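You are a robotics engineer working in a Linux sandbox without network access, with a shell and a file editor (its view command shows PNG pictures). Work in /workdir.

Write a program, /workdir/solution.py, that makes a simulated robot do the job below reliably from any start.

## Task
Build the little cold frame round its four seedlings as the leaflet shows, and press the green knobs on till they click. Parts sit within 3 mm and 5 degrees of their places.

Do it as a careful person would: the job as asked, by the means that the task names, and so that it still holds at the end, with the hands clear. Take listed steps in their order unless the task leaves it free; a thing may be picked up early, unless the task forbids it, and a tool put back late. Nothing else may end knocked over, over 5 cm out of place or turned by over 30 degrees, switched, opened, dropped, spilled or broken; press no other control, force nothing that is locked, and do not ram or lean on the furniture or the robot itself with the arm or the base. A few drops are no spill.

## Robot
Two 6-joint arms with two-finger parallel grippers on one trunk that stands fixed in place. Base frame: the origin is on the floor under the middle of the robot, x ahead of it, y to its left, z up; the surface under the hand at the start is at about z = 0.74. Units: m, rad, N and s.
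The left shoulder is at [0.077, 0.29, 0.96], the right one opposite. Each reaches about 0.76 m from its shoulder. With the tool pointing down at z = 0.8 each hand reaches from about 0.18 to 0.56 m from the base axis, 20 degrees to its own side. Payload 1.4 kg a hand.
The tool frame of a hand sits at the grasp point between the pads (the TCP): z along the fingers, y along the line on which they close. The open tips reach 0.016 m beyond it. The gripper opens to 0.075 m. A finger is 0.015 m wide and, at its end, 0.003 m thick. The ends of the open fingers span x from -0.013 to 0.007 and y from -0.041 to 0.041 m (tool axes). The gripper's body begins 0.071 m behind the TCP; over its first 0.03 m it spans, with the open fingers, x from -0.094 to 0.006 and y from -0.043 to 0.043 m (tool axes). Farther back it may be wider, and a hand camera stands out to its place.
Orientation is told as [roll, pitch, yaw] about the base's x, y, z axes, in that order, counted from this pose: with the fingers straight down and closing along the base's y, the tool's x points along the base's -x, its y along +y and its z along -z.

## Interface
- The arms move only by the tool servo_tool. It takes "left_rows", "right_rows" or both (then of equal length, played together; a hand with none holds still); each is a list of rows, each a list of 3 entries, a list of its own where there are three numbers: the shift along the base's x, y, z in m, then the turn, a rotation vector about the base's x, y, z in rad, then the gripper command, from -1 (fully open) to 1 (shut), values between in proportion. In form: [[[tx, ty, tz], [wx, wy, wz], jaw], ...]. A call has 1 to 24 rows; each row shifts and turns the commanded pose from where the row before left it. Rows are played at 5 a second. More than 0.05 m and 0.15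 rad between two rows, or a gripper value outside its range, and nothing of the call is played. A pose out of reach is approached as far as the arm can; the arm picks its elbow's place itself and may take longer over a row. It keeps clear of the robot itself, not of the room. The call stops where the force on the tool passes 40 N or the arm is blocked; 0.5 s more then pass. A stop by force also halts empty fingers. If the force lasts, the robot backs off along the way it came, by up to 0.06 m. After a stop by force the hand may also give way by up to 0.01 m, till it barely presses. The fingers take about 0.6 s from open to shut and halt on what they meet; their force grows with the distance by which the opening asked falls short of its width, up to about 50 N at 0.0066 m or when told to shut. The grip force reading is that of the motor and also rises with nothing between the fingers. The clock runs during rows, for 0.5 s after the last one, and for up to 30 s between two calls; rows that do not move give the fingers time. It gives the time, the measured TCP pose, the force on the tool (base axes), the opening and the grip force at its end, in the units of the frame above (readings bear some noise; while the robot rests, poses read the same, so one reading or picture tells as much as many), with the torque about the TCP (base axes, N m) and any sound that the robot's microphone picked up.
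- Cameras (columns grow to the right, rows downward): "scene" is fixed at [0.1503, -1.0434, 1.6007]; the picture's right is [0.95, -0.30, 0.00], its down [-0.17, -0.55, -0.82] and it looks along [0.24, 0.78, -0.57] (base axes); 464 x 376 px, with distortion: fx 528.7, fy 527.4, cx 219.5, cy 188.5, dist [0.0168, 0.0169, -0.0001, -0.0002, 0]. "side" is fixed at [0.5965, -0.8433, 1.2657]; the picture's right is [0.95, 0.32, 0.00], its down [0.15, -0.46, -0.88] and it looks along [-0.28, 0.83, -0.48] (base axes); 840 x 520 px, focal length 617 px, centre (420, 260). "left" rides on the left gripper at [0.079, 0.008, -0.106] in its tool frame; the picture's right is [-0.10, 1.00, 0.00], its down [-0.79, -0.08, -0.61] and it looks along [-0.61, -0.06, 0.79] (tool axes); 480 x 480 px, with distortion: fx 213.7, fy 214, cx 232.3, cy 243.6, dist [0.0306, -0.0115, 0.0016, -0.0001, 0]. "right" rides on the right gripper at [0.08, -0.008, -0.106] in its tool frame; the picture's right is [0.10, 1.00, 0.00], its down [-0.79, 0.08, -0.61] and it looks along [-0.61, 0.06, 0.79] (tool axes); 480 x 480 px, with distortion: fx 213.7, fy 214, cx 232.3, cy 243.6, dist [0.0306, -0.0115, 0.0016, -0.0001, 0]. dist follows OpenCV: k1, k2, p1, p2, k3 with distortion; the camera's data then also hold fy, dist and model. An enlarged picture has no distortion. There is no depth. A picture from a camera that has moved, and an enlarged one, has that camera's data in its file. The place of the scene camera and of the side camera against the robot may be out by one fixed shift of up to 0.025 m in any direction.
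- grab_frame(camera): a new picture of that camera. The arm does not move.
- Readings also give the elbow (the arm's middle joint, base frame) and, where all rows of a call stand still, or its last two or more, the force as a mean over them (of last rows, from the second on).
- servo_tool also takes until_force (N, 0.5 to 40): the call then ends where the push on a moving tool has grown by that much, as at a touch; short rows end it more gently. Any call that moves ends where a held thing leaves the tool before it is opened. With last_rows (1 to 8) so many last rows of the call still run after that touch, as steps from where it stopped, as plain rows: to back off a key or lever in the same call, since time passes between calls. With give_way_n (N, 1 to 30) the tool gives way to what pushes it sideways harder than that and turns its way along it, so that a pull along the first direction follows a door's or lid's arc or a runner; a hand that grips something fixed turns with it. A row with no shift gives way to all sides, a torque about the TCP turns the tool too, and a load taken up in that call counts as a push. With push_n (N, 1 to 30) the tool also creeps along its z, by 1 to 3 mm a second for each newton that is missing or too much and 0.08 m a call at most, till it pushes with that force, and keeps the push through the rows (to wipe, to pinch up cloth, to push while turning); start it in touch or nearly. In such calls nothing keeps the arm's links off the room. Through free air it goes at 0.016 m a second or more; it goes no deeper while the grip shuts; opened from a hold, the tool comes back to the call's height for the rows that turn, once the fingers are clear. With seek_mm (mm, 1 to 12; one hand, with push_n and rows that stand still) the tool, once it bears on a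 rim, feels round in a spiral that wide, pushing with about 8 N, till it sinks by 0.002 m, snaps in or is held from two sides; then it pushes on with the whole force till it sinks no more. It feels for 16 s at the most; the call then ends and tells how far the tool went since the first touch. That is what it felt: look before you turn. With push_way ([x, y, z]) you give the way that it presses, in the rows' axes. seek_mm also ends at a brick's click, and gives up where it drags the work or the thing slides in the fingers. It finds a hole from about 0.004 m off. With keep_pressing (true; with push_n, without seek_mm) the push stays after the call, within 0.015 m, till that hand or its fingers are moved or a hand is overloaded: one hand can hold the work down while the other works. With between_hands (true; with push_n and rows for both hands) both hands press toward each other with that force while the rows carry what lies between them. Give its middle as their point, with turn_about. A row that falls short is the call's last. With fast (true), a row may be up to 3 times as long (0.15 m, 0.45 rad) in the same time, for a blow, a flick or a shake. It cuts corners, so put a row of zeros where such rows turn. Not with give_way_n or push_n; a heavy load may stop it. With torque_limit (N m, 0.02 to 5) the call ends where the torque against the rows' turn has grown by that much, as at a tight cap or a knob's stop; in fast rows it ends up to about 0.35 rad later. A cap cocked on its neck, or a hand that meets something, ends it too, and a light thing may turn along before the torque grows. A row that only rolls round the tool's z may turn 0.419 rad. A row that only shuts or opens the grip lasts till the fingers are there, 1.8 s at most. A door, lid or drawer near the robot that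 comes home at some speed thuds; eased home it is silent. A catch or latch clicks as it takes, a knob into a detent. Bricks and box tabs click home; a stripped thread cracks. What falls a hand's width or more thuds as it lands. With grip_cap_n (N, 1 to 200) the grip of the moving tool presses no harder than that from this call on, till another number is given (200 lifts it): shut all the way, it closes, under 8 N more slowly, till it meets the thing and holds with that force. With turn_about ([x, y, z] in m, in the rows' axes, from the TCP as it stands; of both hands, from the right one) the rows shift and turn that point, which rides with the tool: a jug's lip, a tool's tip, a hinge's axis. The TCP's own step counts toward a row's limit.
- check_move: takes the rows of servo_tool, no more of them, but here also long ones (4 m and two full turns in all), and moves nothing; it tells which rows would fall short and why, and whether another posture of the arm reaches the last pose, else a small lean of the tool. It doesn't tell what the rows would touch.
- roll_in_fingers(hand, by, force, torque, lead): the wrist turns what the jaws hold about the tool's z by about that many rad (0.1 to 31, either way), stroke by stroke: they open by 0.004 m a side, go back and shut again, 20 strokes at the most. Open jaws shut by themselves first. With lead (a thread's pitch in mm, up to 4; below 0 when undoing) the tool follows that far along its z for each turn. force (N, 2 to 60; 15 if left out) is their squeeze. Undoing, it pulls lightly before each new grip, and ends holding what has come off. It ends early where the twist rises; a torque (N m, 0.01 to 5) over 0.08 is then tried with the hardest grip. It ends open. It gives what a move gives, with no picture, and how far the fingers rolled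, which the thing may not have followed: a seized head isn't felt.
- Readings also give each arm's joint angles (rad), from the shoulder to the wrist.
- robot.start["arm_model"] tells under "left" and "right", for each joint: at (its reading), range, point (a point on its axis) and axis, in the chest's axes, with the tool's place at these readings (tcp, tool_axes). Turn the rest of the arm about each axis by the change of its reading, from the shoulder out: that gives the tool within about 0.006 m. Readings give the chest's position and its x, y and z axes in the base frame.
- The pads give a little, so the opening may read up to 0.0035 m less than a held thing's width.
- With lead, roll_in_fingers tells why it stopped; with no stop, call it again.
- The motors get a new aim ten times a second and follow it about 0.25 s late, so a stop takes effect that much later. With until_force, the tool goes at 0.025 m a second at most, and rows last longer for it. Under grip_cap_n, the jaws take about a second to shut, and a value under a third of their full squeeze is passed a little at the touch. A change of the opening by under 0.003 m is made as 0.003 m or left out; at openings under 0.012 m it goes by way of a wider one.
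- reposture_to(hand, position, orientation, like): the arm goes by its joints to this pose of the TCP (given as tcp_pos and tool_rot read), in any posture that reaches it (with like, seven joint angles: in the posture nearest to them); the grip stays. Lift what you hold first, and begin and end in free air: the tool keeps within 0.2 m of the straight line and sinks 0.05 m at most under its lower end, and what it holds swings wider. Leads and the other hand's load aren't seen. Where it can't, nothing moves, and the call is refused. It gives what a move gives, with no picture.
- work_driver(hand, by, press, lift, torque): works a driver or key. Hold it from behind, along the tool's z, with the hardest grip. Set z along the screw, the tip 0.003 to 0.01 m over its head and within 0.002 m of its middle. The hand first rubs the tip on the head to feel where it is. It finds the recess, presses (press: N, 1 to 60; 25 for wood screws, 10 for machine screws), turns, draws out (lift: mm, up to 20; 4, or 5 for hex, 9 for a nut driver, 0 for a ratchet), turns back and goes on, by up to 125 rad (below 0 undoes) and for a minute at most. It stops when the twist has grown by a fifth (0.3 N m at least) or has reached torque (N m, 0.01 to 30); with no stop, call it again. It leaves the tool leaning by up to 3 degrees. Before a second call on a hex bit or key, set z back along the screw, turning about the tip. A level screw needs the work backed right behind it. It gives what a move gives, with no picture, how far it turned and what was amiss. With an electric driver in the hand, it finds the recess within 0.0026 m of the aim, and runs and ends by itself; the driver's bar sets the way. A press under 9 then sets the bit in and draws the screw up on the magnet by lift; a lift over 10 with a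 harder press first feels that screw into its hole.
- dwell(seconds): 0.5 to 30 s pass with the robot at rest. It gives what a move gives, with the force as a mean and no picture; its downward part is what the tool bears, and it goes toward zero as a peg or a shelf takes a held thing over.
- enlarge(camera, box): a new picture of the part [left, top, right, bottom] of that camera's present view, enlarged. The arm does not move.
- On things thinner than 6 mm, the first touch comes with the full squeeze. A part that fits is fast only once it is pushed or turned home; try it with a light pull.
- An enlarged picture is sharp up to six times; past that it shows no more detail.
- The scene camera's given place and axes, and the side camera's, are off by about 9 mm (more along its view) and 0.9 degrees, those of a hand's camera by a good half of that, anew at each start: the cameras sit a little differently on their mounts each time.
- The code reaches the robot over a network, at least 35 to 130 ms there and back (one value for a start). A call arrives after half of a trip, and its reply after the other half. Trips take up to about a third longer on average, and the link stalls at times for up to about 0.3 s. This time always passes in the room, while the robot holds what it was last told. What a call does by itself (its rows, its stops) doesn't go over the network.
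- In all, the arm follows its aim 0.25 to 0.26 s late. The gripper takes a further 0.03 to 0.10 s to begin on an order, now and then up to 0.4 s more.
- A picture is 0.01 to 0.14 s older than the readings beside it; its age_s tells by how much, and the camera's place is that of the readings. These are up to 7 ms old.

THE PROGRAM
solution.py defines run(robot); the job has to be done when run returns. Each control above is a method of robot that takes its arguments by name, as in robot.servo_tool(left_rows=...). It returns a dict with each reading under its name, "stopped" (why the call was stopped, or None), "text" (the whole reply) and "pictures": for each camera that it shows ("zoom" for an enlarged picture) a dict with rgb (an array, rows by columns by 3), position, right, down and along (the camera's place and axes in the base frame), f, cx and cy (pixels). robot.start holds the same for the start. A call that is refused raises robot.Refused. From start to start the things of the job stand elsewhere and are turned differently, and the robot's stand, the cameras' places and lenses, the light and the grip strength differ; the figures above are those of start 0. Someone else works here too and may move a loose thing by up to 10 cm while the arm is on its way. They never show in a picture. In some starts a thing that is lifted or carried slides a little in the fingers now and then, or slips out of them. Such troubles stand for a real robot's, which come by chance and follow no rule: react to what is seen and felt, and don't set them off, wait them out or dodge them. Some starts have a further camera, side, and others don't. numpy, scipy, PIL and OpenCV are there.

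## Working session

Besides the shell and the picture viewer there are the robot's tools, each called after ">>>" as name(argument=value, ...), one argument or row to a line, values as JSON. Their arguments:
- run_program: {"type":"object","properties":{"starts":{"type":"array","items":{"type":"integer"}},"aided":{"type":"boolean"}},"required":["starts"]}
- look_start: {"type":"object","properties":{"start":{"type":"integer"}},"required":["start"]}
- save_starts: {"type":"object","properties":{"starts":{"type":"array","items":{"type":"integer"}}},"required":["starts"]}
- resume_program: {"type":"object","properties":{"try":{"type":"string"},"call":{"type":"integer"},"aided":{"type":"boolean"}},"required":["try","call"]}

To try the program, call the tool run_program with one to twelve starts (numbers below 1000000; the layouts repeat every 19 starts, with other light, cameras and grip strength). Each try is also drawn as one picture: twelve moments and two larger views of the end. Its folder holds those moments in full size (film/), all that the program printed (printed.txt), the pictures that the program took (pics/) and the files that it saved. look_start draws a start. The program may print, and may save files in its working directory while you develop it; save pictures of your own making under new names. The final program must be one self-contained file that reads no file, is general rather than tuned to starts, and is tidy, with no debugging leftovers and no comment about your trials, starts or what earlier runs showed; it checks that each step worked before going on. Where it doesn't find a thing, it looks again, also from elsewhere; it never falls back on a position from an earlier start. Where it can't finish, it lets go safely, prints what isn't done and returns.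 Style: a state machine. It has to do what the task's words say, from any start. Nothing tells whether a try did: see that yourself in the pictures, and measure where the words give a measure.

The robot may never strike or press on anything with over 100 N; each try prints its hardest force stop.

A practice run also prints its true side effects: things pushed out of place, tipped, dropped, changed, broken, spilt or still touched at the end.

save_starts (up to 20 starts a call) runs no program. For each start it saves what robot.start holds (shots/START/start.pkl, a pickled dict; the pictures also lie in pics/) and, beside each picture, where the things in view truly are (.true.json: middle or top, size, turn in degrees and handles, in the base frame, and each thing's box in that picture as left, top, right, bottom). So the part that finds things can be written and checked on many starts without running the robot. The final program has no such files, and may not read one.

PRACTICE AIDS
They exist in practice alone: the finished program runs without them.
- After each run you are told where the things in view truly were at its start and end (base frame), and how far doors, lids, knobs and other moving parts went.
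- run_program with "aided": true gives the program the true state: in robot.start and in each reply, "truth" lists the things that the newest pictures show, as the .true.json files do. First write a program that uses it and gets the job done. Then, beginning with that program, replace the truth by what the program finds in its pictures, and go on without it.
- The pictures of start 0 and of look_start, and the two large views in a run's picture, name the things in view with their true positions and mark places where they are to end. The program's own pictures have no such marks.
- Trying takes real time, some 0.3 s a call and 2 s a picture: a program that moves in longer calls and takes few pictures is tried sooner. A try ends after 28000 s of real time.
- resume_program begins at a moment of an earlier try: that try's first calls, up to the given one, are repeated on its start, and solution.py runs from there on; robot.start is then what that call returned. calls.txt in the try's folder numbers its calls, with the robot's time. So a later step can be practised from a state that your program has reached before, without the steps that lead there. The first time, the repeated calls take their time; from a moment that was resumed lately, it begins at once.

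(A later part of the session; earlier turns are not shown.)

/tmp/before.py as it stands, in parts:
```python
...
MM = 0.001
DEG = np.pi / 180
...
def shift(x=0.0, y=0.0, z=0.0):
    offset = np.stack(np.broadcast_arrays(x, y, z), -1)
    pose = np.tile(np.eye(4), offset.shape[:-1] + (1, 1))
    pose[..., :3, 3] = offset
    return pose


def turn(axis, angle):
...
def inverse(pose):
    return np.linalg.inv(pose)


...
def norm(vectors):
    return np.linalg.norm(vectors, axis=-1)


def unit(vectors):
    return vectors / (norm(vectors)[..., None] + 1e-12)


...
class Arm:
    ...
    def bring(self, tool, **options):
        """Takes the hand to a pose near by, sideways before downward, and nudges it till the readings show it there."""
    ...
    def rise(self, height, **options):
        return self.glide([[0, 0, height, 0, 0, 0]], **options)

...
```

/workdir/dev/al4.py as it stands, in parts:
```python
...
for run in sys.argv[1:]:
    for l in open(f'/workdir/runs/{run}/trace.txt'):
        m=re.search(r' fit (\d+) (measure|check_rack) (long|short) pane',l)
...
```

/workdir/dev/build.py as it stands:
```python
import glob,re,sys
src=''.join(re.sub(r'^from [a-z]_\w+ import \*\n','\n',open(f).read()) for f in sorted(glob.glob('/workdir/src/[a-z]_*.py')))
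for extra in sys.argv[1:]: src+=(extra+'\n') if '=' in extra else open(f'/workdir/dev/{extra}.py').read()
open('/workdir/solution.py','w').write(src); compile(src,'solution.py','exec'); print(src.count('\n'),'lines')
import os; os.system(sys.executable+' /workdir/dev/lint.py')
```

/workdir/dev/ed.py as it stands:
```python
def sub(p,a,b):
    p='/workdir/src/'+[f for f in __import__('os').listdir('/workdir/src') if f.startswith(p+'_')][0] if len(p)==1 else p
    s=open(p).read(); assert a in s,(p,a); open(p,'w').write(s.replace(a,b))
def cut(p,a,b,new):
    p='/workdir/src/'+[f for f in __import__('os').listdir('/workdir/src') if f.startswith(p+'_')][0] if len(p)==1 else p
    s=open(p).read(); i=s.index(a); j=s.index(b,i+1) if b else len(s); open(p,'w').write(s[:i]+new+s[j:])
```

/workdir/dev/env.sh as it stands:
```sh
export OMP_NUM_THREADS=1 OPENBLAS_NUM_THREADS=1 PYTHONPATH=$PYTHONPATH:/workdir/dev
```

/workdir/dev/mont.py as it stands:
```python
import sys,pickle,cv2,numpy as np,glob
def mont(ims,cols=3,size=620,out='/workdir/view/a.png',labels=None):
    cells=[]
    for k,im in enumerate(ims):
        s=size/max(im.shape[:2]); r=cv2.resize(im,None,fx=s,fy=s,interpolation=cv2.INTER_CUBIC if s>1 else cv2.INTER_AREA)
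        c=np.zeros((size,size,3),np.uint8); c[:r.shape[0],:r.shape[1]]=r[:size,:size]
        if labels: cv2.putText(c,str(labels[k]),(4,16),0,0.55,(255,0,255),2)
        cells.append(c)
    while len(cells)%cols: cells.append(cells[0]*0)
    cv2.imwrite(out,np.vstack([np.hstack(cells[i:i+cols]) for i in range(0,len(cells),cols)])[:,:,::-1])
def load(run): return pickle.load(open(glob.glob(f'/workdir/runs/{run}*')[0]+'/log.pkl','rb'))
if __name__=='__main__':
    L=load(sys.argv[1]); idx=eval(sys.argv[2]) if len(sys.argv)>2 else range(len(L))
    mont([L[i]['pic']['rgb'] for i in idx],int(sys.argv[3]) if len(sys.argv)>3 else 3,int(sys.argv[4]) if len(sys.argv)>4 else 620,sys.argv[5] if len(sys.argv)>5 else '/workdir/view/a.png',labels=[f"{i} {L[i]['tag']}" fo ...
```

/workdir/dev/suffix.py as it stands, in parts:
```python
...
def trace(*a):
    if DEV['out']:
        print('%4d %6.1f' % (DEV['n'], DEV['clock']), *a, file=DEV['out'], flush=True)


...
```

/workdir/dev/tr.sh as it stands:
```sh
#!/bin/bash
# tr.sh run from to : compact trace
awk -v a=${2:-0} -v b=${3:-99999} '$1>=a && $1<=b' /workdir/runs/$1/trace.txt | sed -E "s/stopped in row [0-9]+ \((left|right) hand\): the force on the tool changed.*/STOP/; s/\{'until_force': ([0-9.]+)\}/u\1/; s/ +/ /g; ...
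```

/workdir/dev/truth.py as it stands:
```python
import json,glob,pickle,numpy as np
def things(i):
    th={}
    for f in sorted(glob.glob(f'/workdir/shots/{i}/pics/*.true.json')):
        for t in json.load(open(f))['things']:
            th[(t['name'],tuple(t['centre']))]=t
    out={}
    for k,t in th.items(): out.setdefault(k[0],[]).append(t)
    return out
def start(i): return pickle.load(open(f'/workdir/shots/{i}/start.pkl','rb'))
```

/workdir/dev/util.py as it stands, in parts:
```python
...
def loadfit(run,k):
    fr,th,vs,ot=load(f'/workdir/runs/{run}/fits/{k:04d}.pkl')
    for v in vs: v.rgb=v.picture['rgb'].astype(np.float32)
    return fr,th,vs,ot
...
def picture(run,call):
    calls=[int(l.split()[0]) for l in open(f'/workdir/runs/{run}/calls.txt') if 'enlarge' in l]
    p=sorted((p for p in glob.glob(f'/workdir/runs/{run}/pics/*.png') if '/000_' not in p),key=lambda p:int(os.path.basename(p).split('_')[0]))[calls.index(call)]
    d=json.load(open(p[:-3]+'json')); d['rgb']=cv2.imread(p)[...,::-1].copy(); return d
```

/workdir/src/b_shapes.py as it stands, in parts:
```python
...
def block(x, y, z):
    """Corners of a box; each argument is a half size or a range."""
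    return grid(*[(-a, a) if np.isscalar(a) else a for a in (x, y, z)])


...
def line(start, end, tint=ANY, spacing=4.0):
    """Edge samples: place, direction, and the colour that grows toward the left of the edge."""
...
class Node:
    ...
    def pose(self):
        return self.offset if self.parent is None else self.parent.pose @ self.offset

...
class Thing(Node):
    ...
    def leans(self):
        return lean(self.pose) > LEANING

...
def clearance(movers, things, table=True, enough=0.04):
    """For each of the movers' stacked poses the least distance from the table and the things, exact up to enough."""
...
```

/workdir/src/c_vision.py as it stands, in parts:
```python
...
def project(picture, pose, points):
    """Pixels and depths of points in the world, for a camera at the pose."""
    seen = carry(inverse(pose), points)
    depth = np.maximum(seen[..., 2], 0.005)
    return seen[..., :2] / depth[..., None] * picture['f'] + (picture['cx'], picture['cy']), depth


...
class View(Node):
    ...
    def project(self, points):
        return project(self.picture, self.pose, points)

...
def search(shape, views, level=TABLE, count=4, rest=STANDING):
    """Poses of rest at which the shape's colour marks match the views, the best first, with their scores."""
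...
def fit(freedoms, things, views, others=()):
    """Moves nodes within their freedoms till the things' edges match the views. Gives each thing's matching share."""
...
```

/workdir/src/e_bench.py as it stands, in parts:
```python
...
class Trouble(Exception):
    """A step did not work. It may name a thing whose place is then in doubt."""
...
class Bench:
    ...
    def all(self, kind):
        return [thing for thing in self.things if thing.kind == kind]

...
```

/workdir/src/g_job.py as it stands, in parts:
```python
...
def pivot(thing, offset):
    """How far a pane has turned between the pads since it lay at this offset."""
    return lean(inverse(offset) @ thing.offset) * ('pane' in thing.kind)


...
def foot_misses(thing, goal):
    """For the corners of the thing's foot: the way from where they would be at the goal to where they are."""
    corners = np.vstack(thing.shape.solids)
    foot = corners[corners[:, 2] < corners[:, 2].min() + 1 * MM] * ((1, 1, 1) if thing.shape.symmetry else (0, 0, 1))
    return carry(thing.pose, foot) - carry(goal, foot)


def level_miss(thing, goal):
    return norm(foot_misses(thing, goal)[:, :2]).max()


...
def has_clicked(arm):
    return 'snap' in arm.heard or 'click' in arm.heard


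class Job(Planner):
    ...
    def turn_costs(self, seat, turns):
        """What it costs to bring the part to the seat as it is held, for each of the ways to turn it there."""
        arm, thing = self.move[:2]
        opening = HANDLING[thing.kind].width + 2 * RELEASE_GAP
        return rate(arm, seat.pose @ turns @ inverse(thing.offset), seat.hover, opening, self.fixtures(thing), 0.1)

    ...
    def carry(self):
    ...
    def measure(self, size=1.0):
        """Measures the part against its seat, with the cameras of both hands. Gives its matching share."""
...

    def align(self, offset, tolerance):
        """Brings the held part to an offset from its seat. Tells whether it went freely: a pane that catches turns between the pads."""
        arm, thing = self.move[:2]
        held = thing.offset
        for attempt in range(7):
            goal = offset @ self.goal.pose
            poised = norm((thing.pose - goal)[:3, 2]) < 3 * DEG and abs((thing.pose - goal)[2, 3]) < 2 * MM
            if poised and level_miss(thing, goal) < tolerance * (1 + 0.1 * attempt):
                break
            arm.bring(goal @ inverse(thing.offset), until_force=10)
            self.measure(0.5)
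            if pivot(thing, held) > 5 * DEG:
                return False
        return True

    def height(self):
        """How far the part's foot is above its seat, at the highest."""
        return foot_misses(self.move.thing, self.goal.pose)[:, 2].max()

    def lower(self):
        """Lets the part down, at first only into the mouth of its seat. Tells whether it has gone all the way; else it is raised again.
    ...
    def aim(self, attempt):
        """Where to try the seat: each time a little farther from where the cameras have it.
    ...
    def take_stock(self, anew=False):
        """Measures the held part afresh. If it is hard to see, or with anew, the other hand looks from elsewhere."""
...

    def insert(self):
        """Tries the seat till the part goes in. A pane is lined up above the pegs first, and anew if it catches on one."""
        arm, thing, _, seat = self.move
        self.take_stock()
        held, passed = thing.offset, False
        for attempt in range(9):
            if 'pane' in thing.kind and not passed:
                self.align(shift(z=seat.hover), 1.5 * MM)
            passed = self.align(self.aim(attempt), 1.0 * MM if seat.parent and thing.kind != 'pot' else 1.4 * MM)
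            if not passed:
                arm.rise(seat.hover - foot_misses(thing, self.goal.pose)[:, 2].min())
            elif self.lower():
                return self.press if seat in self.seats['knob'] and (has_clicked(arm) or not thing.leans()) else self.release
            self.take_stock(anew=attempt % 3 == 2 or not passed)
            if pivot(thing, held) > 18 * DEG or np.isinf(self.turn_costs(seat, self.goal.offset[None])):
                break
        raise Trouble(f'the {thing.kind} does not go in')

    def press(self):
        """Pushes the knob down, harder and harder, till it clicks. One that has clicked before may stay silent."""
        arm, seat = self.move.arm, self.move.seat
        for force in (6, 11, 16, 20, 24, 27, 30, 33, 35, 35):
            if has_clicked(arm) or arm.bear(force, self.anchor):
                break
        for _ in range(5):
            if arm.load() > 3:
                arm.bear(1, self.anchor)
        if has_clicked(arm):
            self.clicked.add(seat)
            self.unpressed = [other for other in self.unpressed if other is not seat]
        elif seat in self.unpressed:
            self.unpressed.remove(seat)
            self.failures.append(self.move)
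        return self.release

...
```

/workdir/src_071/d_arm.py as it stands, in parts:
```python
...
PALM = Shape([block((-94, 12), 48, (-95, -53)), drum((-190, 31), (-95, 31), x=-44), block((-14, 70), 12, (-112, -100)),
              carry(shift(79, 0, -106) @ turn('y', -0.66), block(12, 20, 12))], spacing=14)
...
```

View /workdir/view/a.png

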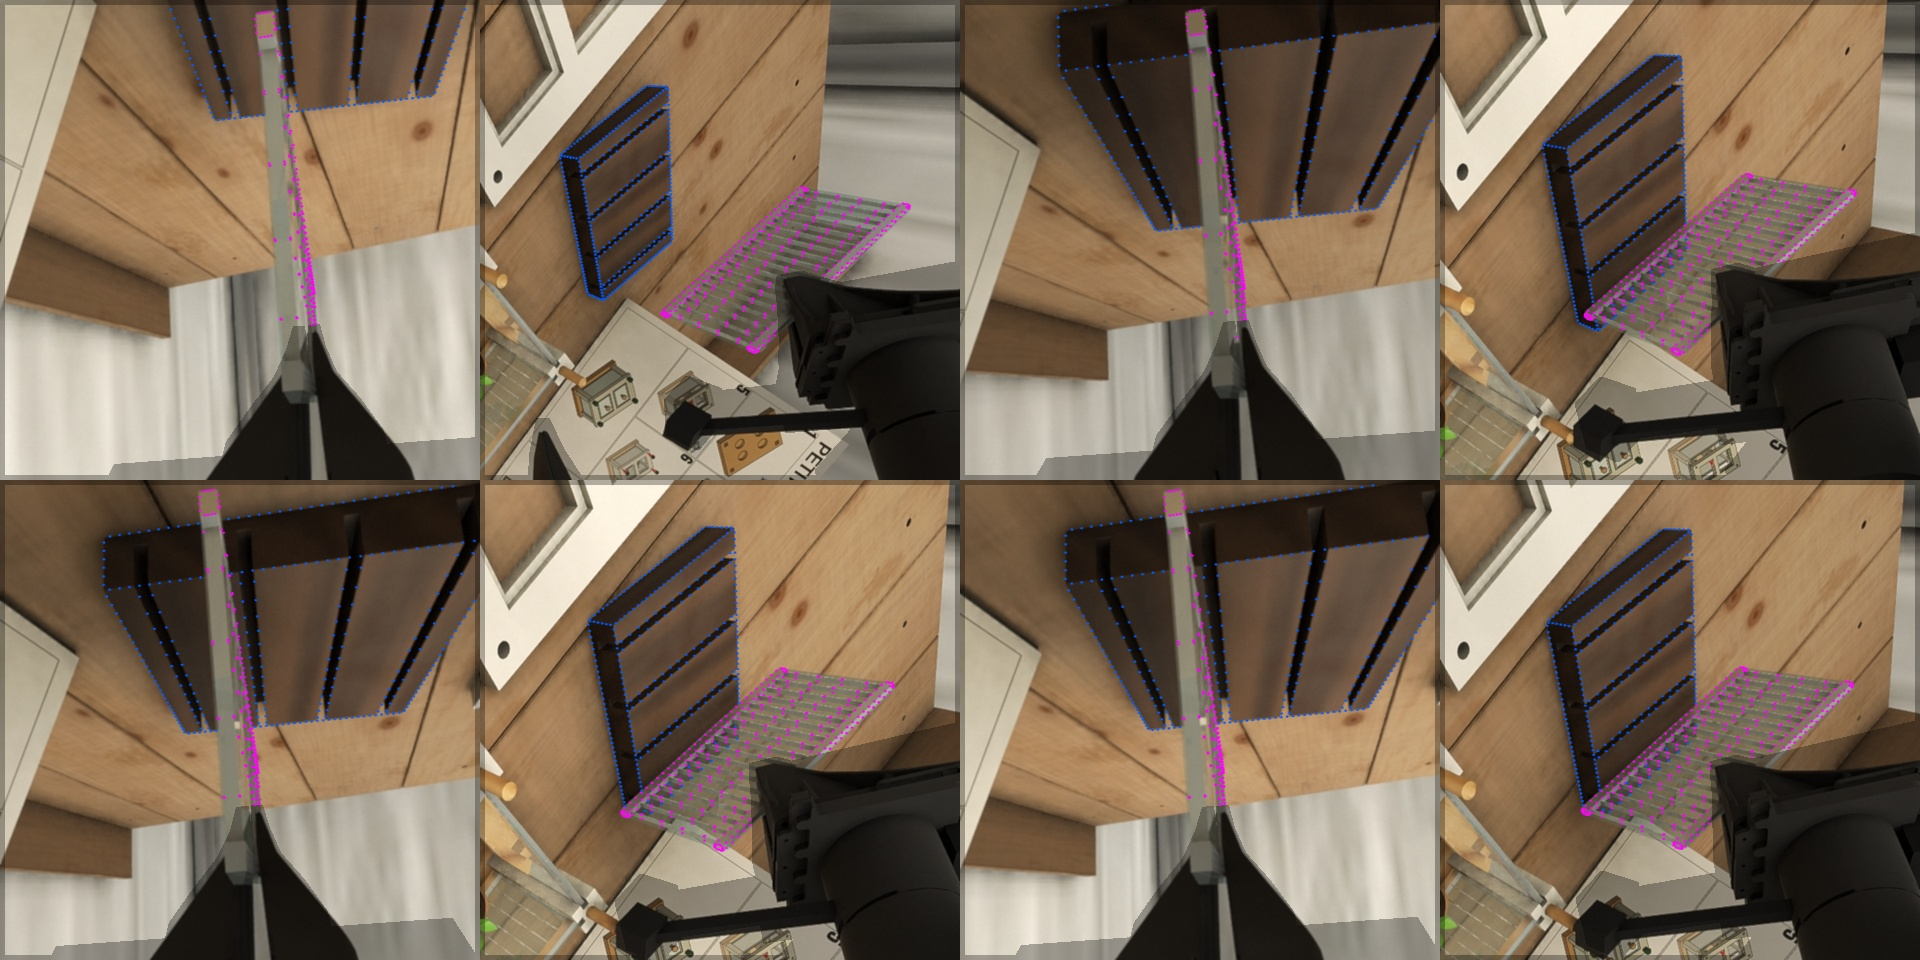

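```bash
cd /workdir/dev; . ./env.sh; sed -n 7,28p ../src/d_arm.py; python - <<'E'
from util import *
ims=[]
for k in (189,190,200):
    fr,th,vs,ot=loadfit('073_start185',k); fit(fr,th,vs,ot)
    hand=th[0].parent; v=vs[1]; im=cv2.resize(v.picture['rgb'],None,fx=2,fy=2,interpolation=cv2.INTER_CUBIC)
    im=np.clip(255*(im/255.)**.6,0,255).astype(np.uint8)
    posts=[o for o in ot if o.kind=='post']
    for s in PALM.solids:
        p=v.project(carry(hand.pose,s))[0]*2; cv2.polylines(im,[cv2.convexHull(p.astype(np.int32))],True,(255,0,255))
    for o in posts:
        for s in o.shape.solids:
            p,d=v.project(carry(o.pose,s))
            if d.min()>.02: cv2.polylines(im,[cv2.convexHull((p*2).astype(np.int32))],True,(0,90,255))
    ims.append(im[400:,:560+200])
    print(k,vs[0].pose[:3,3]*1000,[(carry(o.pose,np.array([[0,0,.119]]))[0]*1000).round() for o in posts],[(o.kind,round(c*1000)) for o in ot if (c:=clearance([Thing('palm',hand.pose,shape=PALM)],[o],False)[0])<.04])
mont(ims,3,640)
E
```

```text
UPPER_ARM, FOREARM, WRIST, ELBOW_BEND = 0.264, 0.2522, 0.0739, 0.2402
FINGER_TIP = shift(0.044, 0, 0.1664)
LOWER = np.array([-2.583, -1.536, 0.035, -1.536, 0.035, -2.059])
UPPER = np.array([3.019, 2.059, 3.054, 1.536, 3.107, 2.059])
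DOWN = turn('y', np.pi)
SHOULDER = shift(z=0.96)
OPEN = 0.075
STIFFNESS = np.array([300, 330, 400, 23, 23, 15])

FINGER_SECTIONS = [((-8, 7), 3, 16), ((-23, 8), 5, -2), ((-40, 10), 8, -20), ((-58, 11), 14, -35),
                   ((-92, 13), 18, -49), ((-92, 13), 18, -62)]
FINGER = Shape([np.vstack([grid(x, (0, y), [z]) for x, y, z in pair]) for pair in zip(FINGER_SECTIONS, FINGER_SECTIONS[1:])], spacing=7)
FINGER_EDGES = Shape([block(1, 1, (-61, -60))],
                     [line((5.95, 2.88, 13), (5.9, 5.6, -2), ANY, 1), line((3, 0, 14.2), (-4, 0, 14.2), ANY, 1),
                      line((-7.14, 0, 12), (-17.8, 0, 0), ANY, 1), line((4.55, 1.2, 16), (4.55, 1.9, 16), ANY, 0.15)])
PALM = Shape([block((-94, 12), 48, (-95, -53)), drum((-190, 31), (-95, 31), x=-44), block((-14, 70), 12, (-112, -100)),
              carry(shift(79, 0, -106) @ turn('y', -0.66), block(12, 20, 12))], spacing=14)
HAND_CORNERS = np.vstack(FINGER.solids + PALM.solids)
HAND_CORNERS = HAND_CORNERS[ConvexHull(HAND_CORNERS).vertices]
LINKS = [Shape([block(40, 40, (-40, 300))], spacing=40), Shape([block(42, 36, (-30, 280))], spacing=25),
         Shape([block((-92, 36), 36, (-30, 108))], spacing=20)]

189 [515.02 299.14 962.38] [array([385.,  75., 881.]), array([508., 270., 881.]), array([516.,  80., 881.]), array([377., 264., 881.])] [('long pane', 12)]
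190 [513.72 297.4  884.84] [array([385.,  75., 881.]), array([508., 270., 881.]), array([516.,  80., 881.]), array([377., 264., 881.])] [('post', 9), ('short pane', 20), ('long pane', 13), ('long pane', 21)]
200 [514.48 292.56 885.04] [array([385.,  75., 881.]), array([508., 270., 881.]), array([516.,  80., 881.]), array([377., 264., 881.])] [('post', 5), ('short pane', 21), ('long pane', 13), ('long pane', 21)]
```

View /workdir/view/a.png

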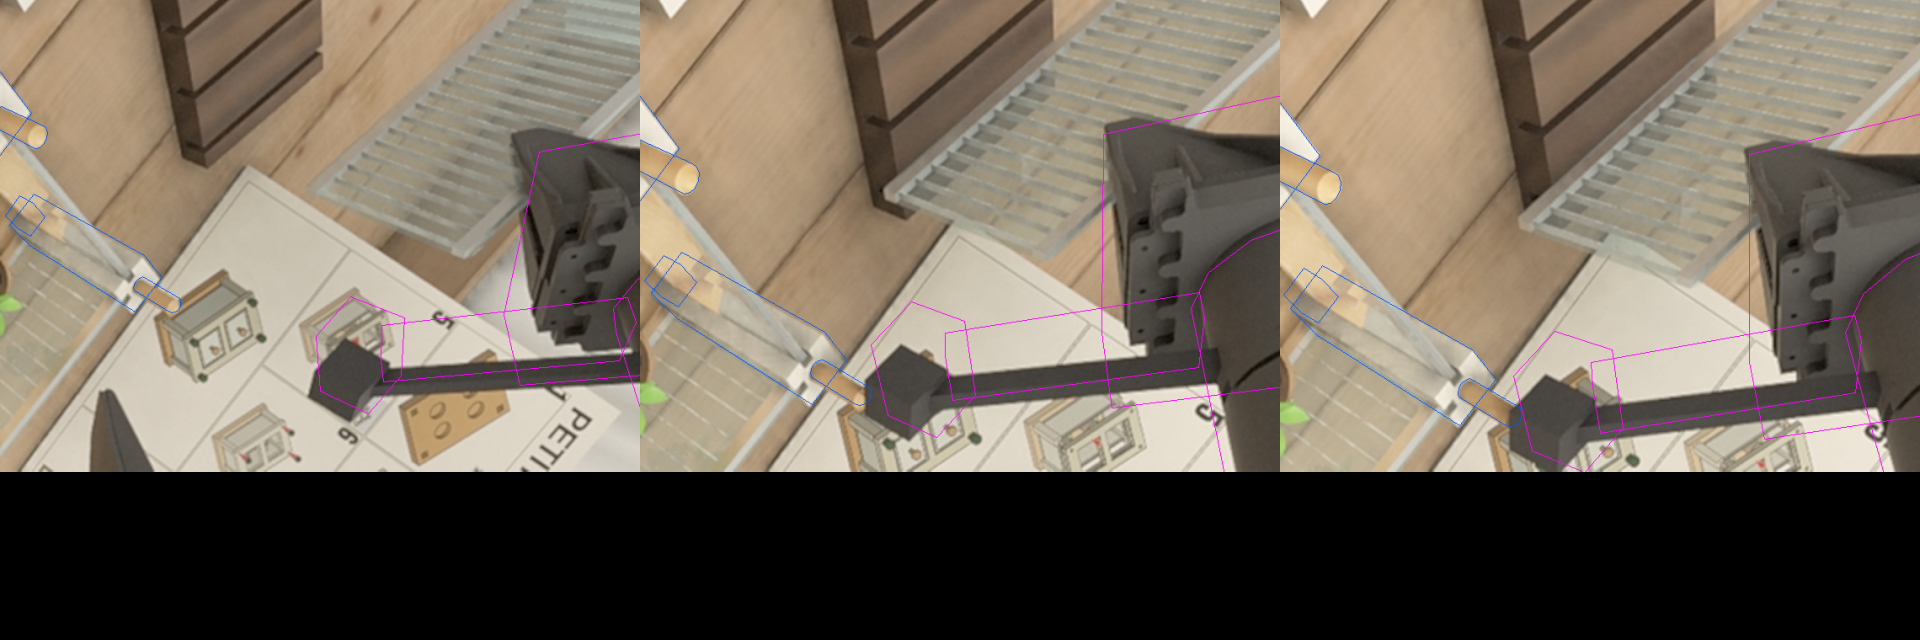

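```bash
cd /workdir/dev; . ./env.sh; cat > cb.py <<'E'
from util import *
import re
box=eval(sys.argv[1]); ims=[]; seen=[]
for run in ('073_start185','073_start203','072_start184','073_start187'):
  for l in open(f'/workdir/runs/{run}/trace.txt'):
    m=re.search(r' fit (\d+) measure',l)
    if not m or int(m.group(1))%3: continue
    k=int(m.group(1)); fr,th,vs,ot=loadfit(run,k)
    if len(vs)<2: continue
    for i in (0,1):
        v,c=vs[1-i],vs[i]; p,d=v.project(c.pose[None,:3,3])
        s=unit(carry(inverse(c.pose),v.pose[None,:3,3])[0])
        if 50<p.min() and p.max()<430 and 0.03<d[0]<.33 and all(norm(s-t)>.3 for t,j in seen if j==i):
            seen.append((s,i)); fit(fr,th,vs,ot)
            P=carry(c.parent.pose@shift(79*MM,8*MM*(1-2*i),-106*MM)@turn('y',-.66),block(*box)*MM)
            q=v.project(P)[0]; c0=q.mean(0); h=np.ptp(q,axis=0).max(); sc=200/h
            M=np.array([[sc,0,200-c0[0]*sc],[0,sc,200-c0[1]*sc]]); im=cv2.warpAffine(v.picture['rgb'],M,(400,400),flags=cv2.INTER_CUBIC); im=np.clip(255*(im/255.)**.5,0,255).astype(np.uint8)
            q=(q*sc+M[:,2]).astype(int)
            for a,b in itertools.combinations(range(8),2):
                if bin(a^b).count('1')==1: cv2.line(im,tuple(q[a]),tuple(q[b]),(255,0,255) if a&b&1 else (0,255,0))
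            cv2.putText(im,'%d %s'%(i,s.round(1)),(4,16),0,.5,(255,255,0)); ims.append(im)
mont(ims[:12],4,400)
E
python cb.py "10,10,(-26,-4)"
```

```text
(no output)
```

View /workdir/view/a.png

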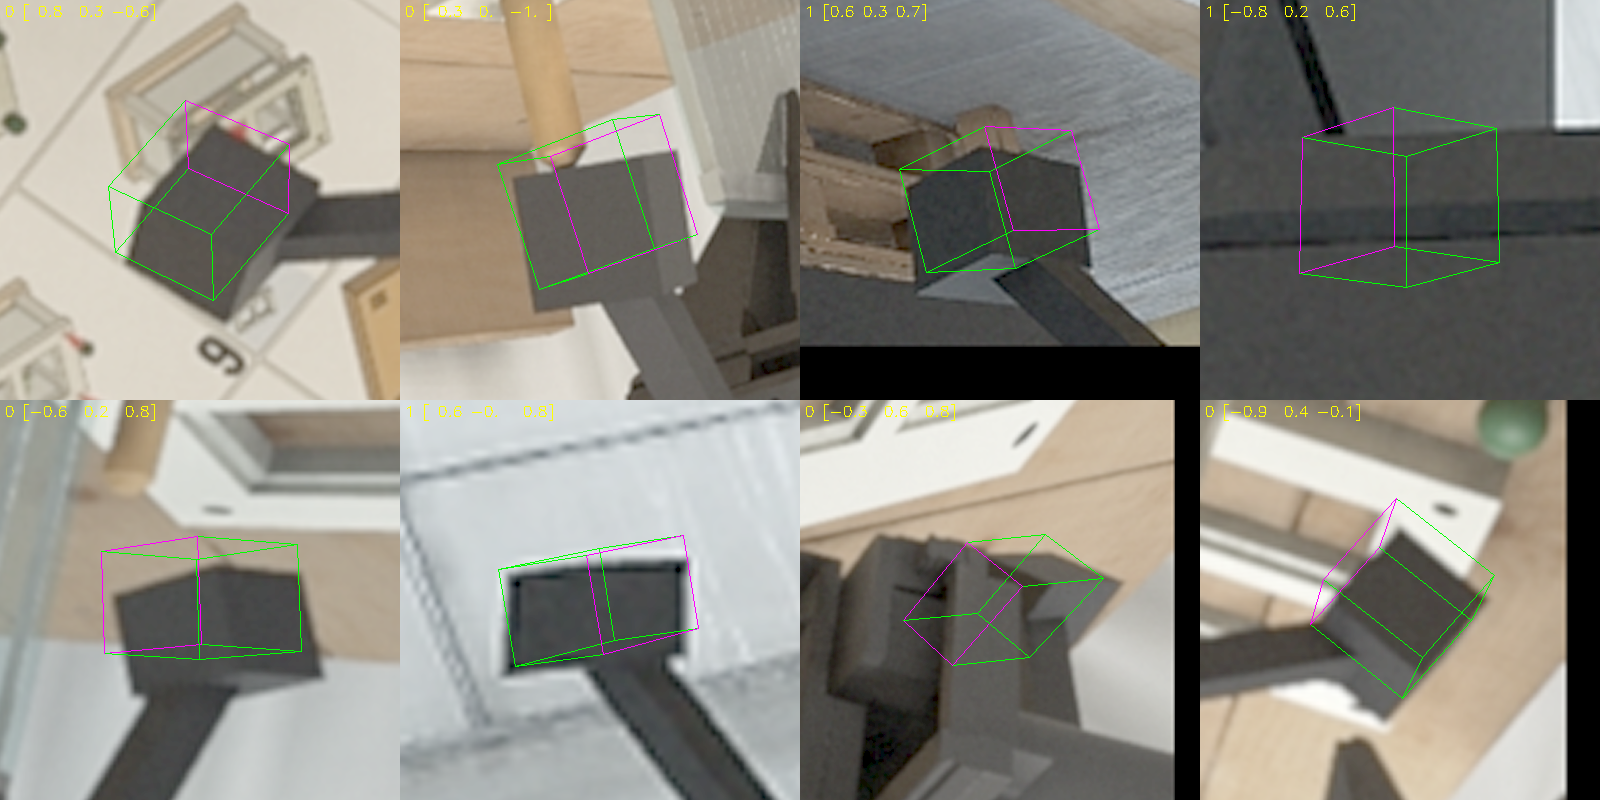

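```bash
cd /workdir/dev; . ./env.sh; cat a3.py; ls -d ../runs/06[2-6]*/snaps | wc -l; ls -d ../runs/06[2-6]*/snaps | sed 's/.*runs.//; s/.snaps//' | tr '\n' ' '
```

```text
from util import *
import sys
# offline plan of the whole job from the survey of a real run
for run in sys.argv[1:]:
    np.random.seed(0)
    fs=sorted(glob.glob(f'/workdir/runs/{run}/snaps/*.pkl'),key=lambda p:int(os.path.basename(p)[:-4]))
    name,n,b=next(x for x in map(load,fs) if x[0]=='grasp'); fresh=Job(type('R',(),dict(start=truth.start(0))))
    for k,v in vars(fresh).items(): b.__dict__.setdefault(k,v)
    b.lay_out_seats(); b.shifts.clear(); out=[]; t0=time.time(); last=None
    for _ in range(40):
        kind=next((k for k in b.seats if b.free_seats(k)),None)
        if not kind: break
        if kind!=last: out.append('|'+kind[:4]); last=kind
        try:
            m=b.plan_slide(kind)
            if m and not isinstance(m.seat,Seat):
                t=m.thing.parent or m.thing; st=step_between(t.pose,m.seat.pose); b.shifts[t]+=1; home=b.home(t)
                out.append('[%s %.0f %.0f %.0f]'%(t.kind[:4],st[0]*1e3,st[1]*1e3,st[5]/DEG)); L=norm(st[:3]); tr=.1*L if t.kind=='base' else min(L,.013 if abs(st[5])<.02 else np.random.uniform(0,.011)); t.offset=stepped(t.pose,np.r_[st[:3]*(1-tr/(L+1e-9)),st[3:5],st[5]-np.clip(st[5],-.03,.03)])@shift(np.random.normal(0,.004)*(t.kind!='base')); b.ways_home[t]=inverse(t.pose)@home; continue
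            m=m or b.plan_clearing() or b.plan_move(kind)
        except Trouble as e: out.append('FAIL '+str(e)); Saver(open('/tmp/fail.pkl','wb')).dump(b); break
        H=HANDLING[m.thing.kind]; tool=standing(m.thing.pose)@m.grasp
        c=rate(m.arm,tool[None],H.lift,H.width+.016,b.fixtures(m.thing))[0]
        angles=np.array(H.turns)*2*np.pi/H.grasps.shape[1]; cs=rate(m.arm,m.seat.pose@turn('z',angles)@m.grasp,m.seat.hover,H.width+.006,b.fixtures(m.thing))
        final=m.seat in b.seats[kind]
        out.append('%s%s%.0f%s'%('' if final else 'RELAY' if m.thing.kind==kind else 'CLEAR',m.arm.name[0],180-lean(tool)/DEG,':%.1f/%.1f'%(c,cs.min()) if max(c,cs.min())>2 else ''))
        m.thing.parent,m.thing.offset=m.seat.parent,m.seat.offset
        if final: m.seat.part=m.thing
    print(run[4:],b.stray(b.all('pane rack')[0],b.all('pane rack')[0].pose),' '.join(out),'%.0fs'%(time.time()-t0),flush=True)
38
062_start146 062_start147 062_start148 062_start149 062_start150 062_start151 062_start152 062_start153 062_start154 062_start155 062_start156 062_start157 063_start147 064_start147 065_start158 065_start159 065_start160 065_start161 065_start162 065_start163 065_start164 065_start165 065_start166 065_start167 065_start168 065_start169 066_start170 066_start171 066_start172 066_start173 066_start174 066_start175 066_start176 066_start177 066_start178 066_start179 066_start180 066_start181 
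```

```bash
cd /workdir/dev; . ./env.sh; R=$(ls -d ../runs/06[56]*/snaps | sed 's/.*runs.//; s/.snaps//' | tail -19); python a3.py $R > /tmp/p0.txt 2>&1 & sleep 8; python - <<'E'
from ed import *
sub('d','''              carry(shift(79, 0, -106) @ turn('y', -0.66), block(12, 20, 12))], spacing=14)''','''              carry(shift(79, 0, -106) @ turn('y', -0.66), np.vstack([block(12, 20, 12), block((-14, 8), 19, (-27, -12))]))], spacing=14)''')
E
python a3.py $R > /tmp/p1.txt 2>&1; wait; sed -i 's/ [0-9]*s$//' /tmp/p0.txt /tmp/p1.txt; wc -l /tmp/p?.txt; git diff --no-index --word-diff -U0 /tmp/p0.txt /tmp/p1.txt | grep start | cut -c1-420; grep -c -e FAIL -e Error /tmp/p?.txt
```

```text
  19 /tmp/p0.txt
  19 /tmp/p1.txt
  38 total
/tmp/p0.txt:0
/tmp/p1.txt:0bash: git: command not found
```

```bash
cd /workdir/dev; . ./env.sh; python - <<'E'
import difflib
for a,b in zip(open('/tmp/p0.txt'),open('/tmp/p1.txt')):
    a,b=a.split(),b.split(); out=[]
    for op,i,j,k,l in difflib.SequenceMatcher(None,a,b).get_opcodes():
        if op!='equal': out.append('%s: %s => %s'%(next((w for w in a[:i][::-1] if w[0]=='|'),''),' '.join(a[i:j]),' '.join(b[k:l])))
    if out: print(a[0],' ;; '.join(out))
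E
```

```text
start164 |long: l30 => l20
start165 |post: r40 => l40 ;; |post: r40 => r30
start168 |fram: l10 => l0
start170 |fram: l20 => l10
start172 |post: l40 => r50 ;; |long: l40:2.9/3.0 => l40:3.0/3.0 ;; |fram: l20 => l10
start173 |pot: r40 => r50
start176 |pot: CLEARr20 => CLEARr0:2.2/0.4 ;; |pot: CLEARr40:2.6/0.5 => CLEARr40:2.6/0.6 ;; |post: r20 => r10
start180 |pot: r30 r30 => r40 r50 l40 ;; |pot: l40 =>  ;; |long: l40 => l30
start181 |long: l40 => l30:0.8/2.4
```

```bash
cd /workdir; . dev/env.sh; python - <<'E'
import glob,re,collections
C=collections.Counter()
for f in sorted(glob.glob('runs/0[5-7]*/trace.txt')):
    n=0
    for l in open(f):
        if 'STATE grasp' in l: kind=l.split('[')[0].split()[5:]
        if 'STATE' in l:
            if n>=3: print(f.split('/')[1],at,kind,n,'->',l.split()[3])
            if 'st' in dir() and st=='insert': C[min(n,5)]+=1
            n=0; st=l.split()[3]; at=l.split()[0]
        elif st=='insert' and "'until_force': 10" in l and 'force on the tool changed' in l: n+=1
print(C)
E
cd dev; W=110 bash tr.sh 073_start203 560 680 | grep -v -e " fit " | grep -e STOP -e off -e STATE | cut -c1-90 | head -40
```

```text
062_start147 705 ['long', 'pane'] 4 -> release
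073_start184 695 ['long', 'pane'] 5 -> release
073_start185 521 ['long', 'pane'] 4 -> release
073_start185 615 ['long', 'pane'] 7 -> recover
073_start185 670 ['long', 'pane'] 63 -> recover
073_start186 503 ['short', 'pane'] 6 -> release
073_start186 574 ['long', 'pane'] 6 -> release
073_start186 648 ['long', 'pane'] 3 -> release
073_start187 511 ['short', 'pane'] 5 -> release
073_start188 676 ['short', 'pane'] 8 -> release
073_start203 628 ['short', 'pane'] 3 -> recover
Counter({0: 1273, 1: 9, 5: 7, 2: 5, 4: 2, 3: 2})
562 off [-0.54 -1.31 18. ] [-0.42 -0.12 0.05] miss 1.5
565 off [-1.22 -0.36 17.87] [-0.04 0.11 -0.03] miss 1.3
569 off [0.35 0.49 0.53] [ 0.25 -0.18 -0.1 ] miss 0.7
569 STATE release
571 STATE verify
573 off [0.33 0.66 0.57] [ 0.2 -0.11 0.21] miss 0.8
573 STATE choose mem 762
573 STATE grasp right post [ 607. -233.93 762.07] to [351. 122. 762.] tilt 30
581 STATE carry
585 STATE insert
587 off [ 0.73 -1.55 65.83] [ 0.06 0.03 -0.23] miss 1.7
591 off [ 0.15 -0.18 16.94] [-0.13 0.13 -0.2 ] miss 0.3
593 r 1 rows u8 at [354.6, 125.3, 839.6] F [-2.8, -1.5, -0.2] w 21.0 g 56.8 STOP
595 off [-0.27 0.19 0.89] [-0.01 0.14 -0.06] miss 0.4
595 STATE release
597 STATE verify
599 off [-0.24 0.26 0.31] [-0.11 -0. 0.12] miss 0.4
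599 STATE choose mem 762
599 STATE inspect
603 STATE choose mem 762
603 STATE grasp left short pane [540.59 352.11 744.38] to [600. 360. 739.] tilt 20
610 STATE slide
615 STATE choose mem 762
615 STATE grasp left short pane [554.8 318.98 745.85] to [487. -27. 762.] tilt 50
624 STATE carry
628 STATE insert
630 off [ 6.41 1.65 125.85] [-1.3 2.15 -0.77] miss 6.8
634 off [ 9.33 4.96 126.02] [-0.01 -0.22 0.3 ] miss 10.6
639 off [ 8.68 2.14 126.32] [-0.16 -0.29 0.39] miss 9.0
643 off [ 5.27 3.38 122.52] [ 0.23 0.38 -0.25] miss 6.3
647 off [ 7.9 1.26 127.52] [-0.38 -0.3 -0.26] miss 8.1
650 off [ 7.16 3.05 125.05] [ 0.07 -0.06 -0.06] miss 7.8
651 l 3 rows u10 at [506.9, -22.7, 963.5] F [0.2, 0.4, 1.9] w 3.2 g 57.2 STOP
653 off [ 26.82 9.49 115.2 ] [ 0.69 -5.9 1.49] miss 29.0
654 l 3 rows u10 at [507.1, -23.8, 964.6] F [-1.4, 1.9, 0.1] w 3.2 g 57.2 STOP
656 off [ 27.05 9.25 116. ] [ 1.42 -4.81 1.95] miss 29.1
657 l 3 rows u10 at [506.0, -25.5, 965.2] F [-2.4, 1.9, -0.6] w 3.2 g 57.1 STOP
659 off [ 25.79 6.06 116.84] [ 0.14 -4.9 1.4 ] miss 27.0
663 off [ 6.71 1.53 93.59] [-0.35 0.14 -0.59] miss 7.0
669 off [ 7.06 3.3 93.48] [ 0.22 -0.06 0.35] miss 7.8
```

```bash
cd /workdir/dev; . ./env.sh; python - <<'E'
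from ed import *
cut('g','    def align(self','    def height(self','''    def align(self, offset, tolerance):
        """Brings the held part to an offset from its seat. Tells False where a pane is held up, or catches and turns between the pads."""
        arm, thing = self.move[:2]
        held, stops = thing.offset, 0
        for attempt in range(7):
            goal = offset @ self.goal.pose
            poised = norm((thing.pose - goal)[:3, 2]) < 3 * DEG and abs((thing.pose - goal)[2, 3]) < 2 * MM
            if poised and level_miss(thing, goal) < tolerance * (1 + 0.1 * attempt):
                break
            stops += bool(arm.bring(goal @ inverse(thing.offset), until_force=10))
            self.measure(0.5)
            if 'pane' in thing.kind and stops > 2 or pivot(thing, held) > 5 * DEG:
                return False
        return True

''')
cut('g','    def insert(self','    def press(self','''    def insert(self):
        """Tries the seat till the part goes in. A pane is lined up above the pegs first, and anew after a hitch on its way down."""
        arm, thing, _, seat = self.move
        self.take_stock()
        held, passed, hitches = thing.offset, False, 0
        for attempt in range(9):
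            if 'pane' in thing.kind and not passed:
                self.align(shift(z=seat.hover), 1.5 * MM)
            passed = self.align(self.aim(attempt), 1.0 * MM if seat.parent and thing.kind != 'pot' else 1.4 * MM)
            if not passed:
                hitches += 1
                arm.rise(seat.hover - foot_misses(thing, self.goal.pose)[:, 2].min())
            elif self.lower():
                return self.press if seat in self.seats['knob'] and (has_clicked(arm) or not thing.leans()) else self.release
            self.take_stock(anew=attempt % 3 == 2 or not passed)
            if hitches > 2 or pivot(thing, held) > 18 * DEG or np.isinf(self.turn_costs(seat, self.goal.offset[None])):
                break
        raise Trouble(f'the {thing.kind} does not go in')

''')
E
rm -rf ../runs/073*/pics ../runs/073*/film ../runs/073*/fits; python build.py suffix; du -sh /workdir
```

```text
lint ok
2645 lines
2.7G	/workdir
```

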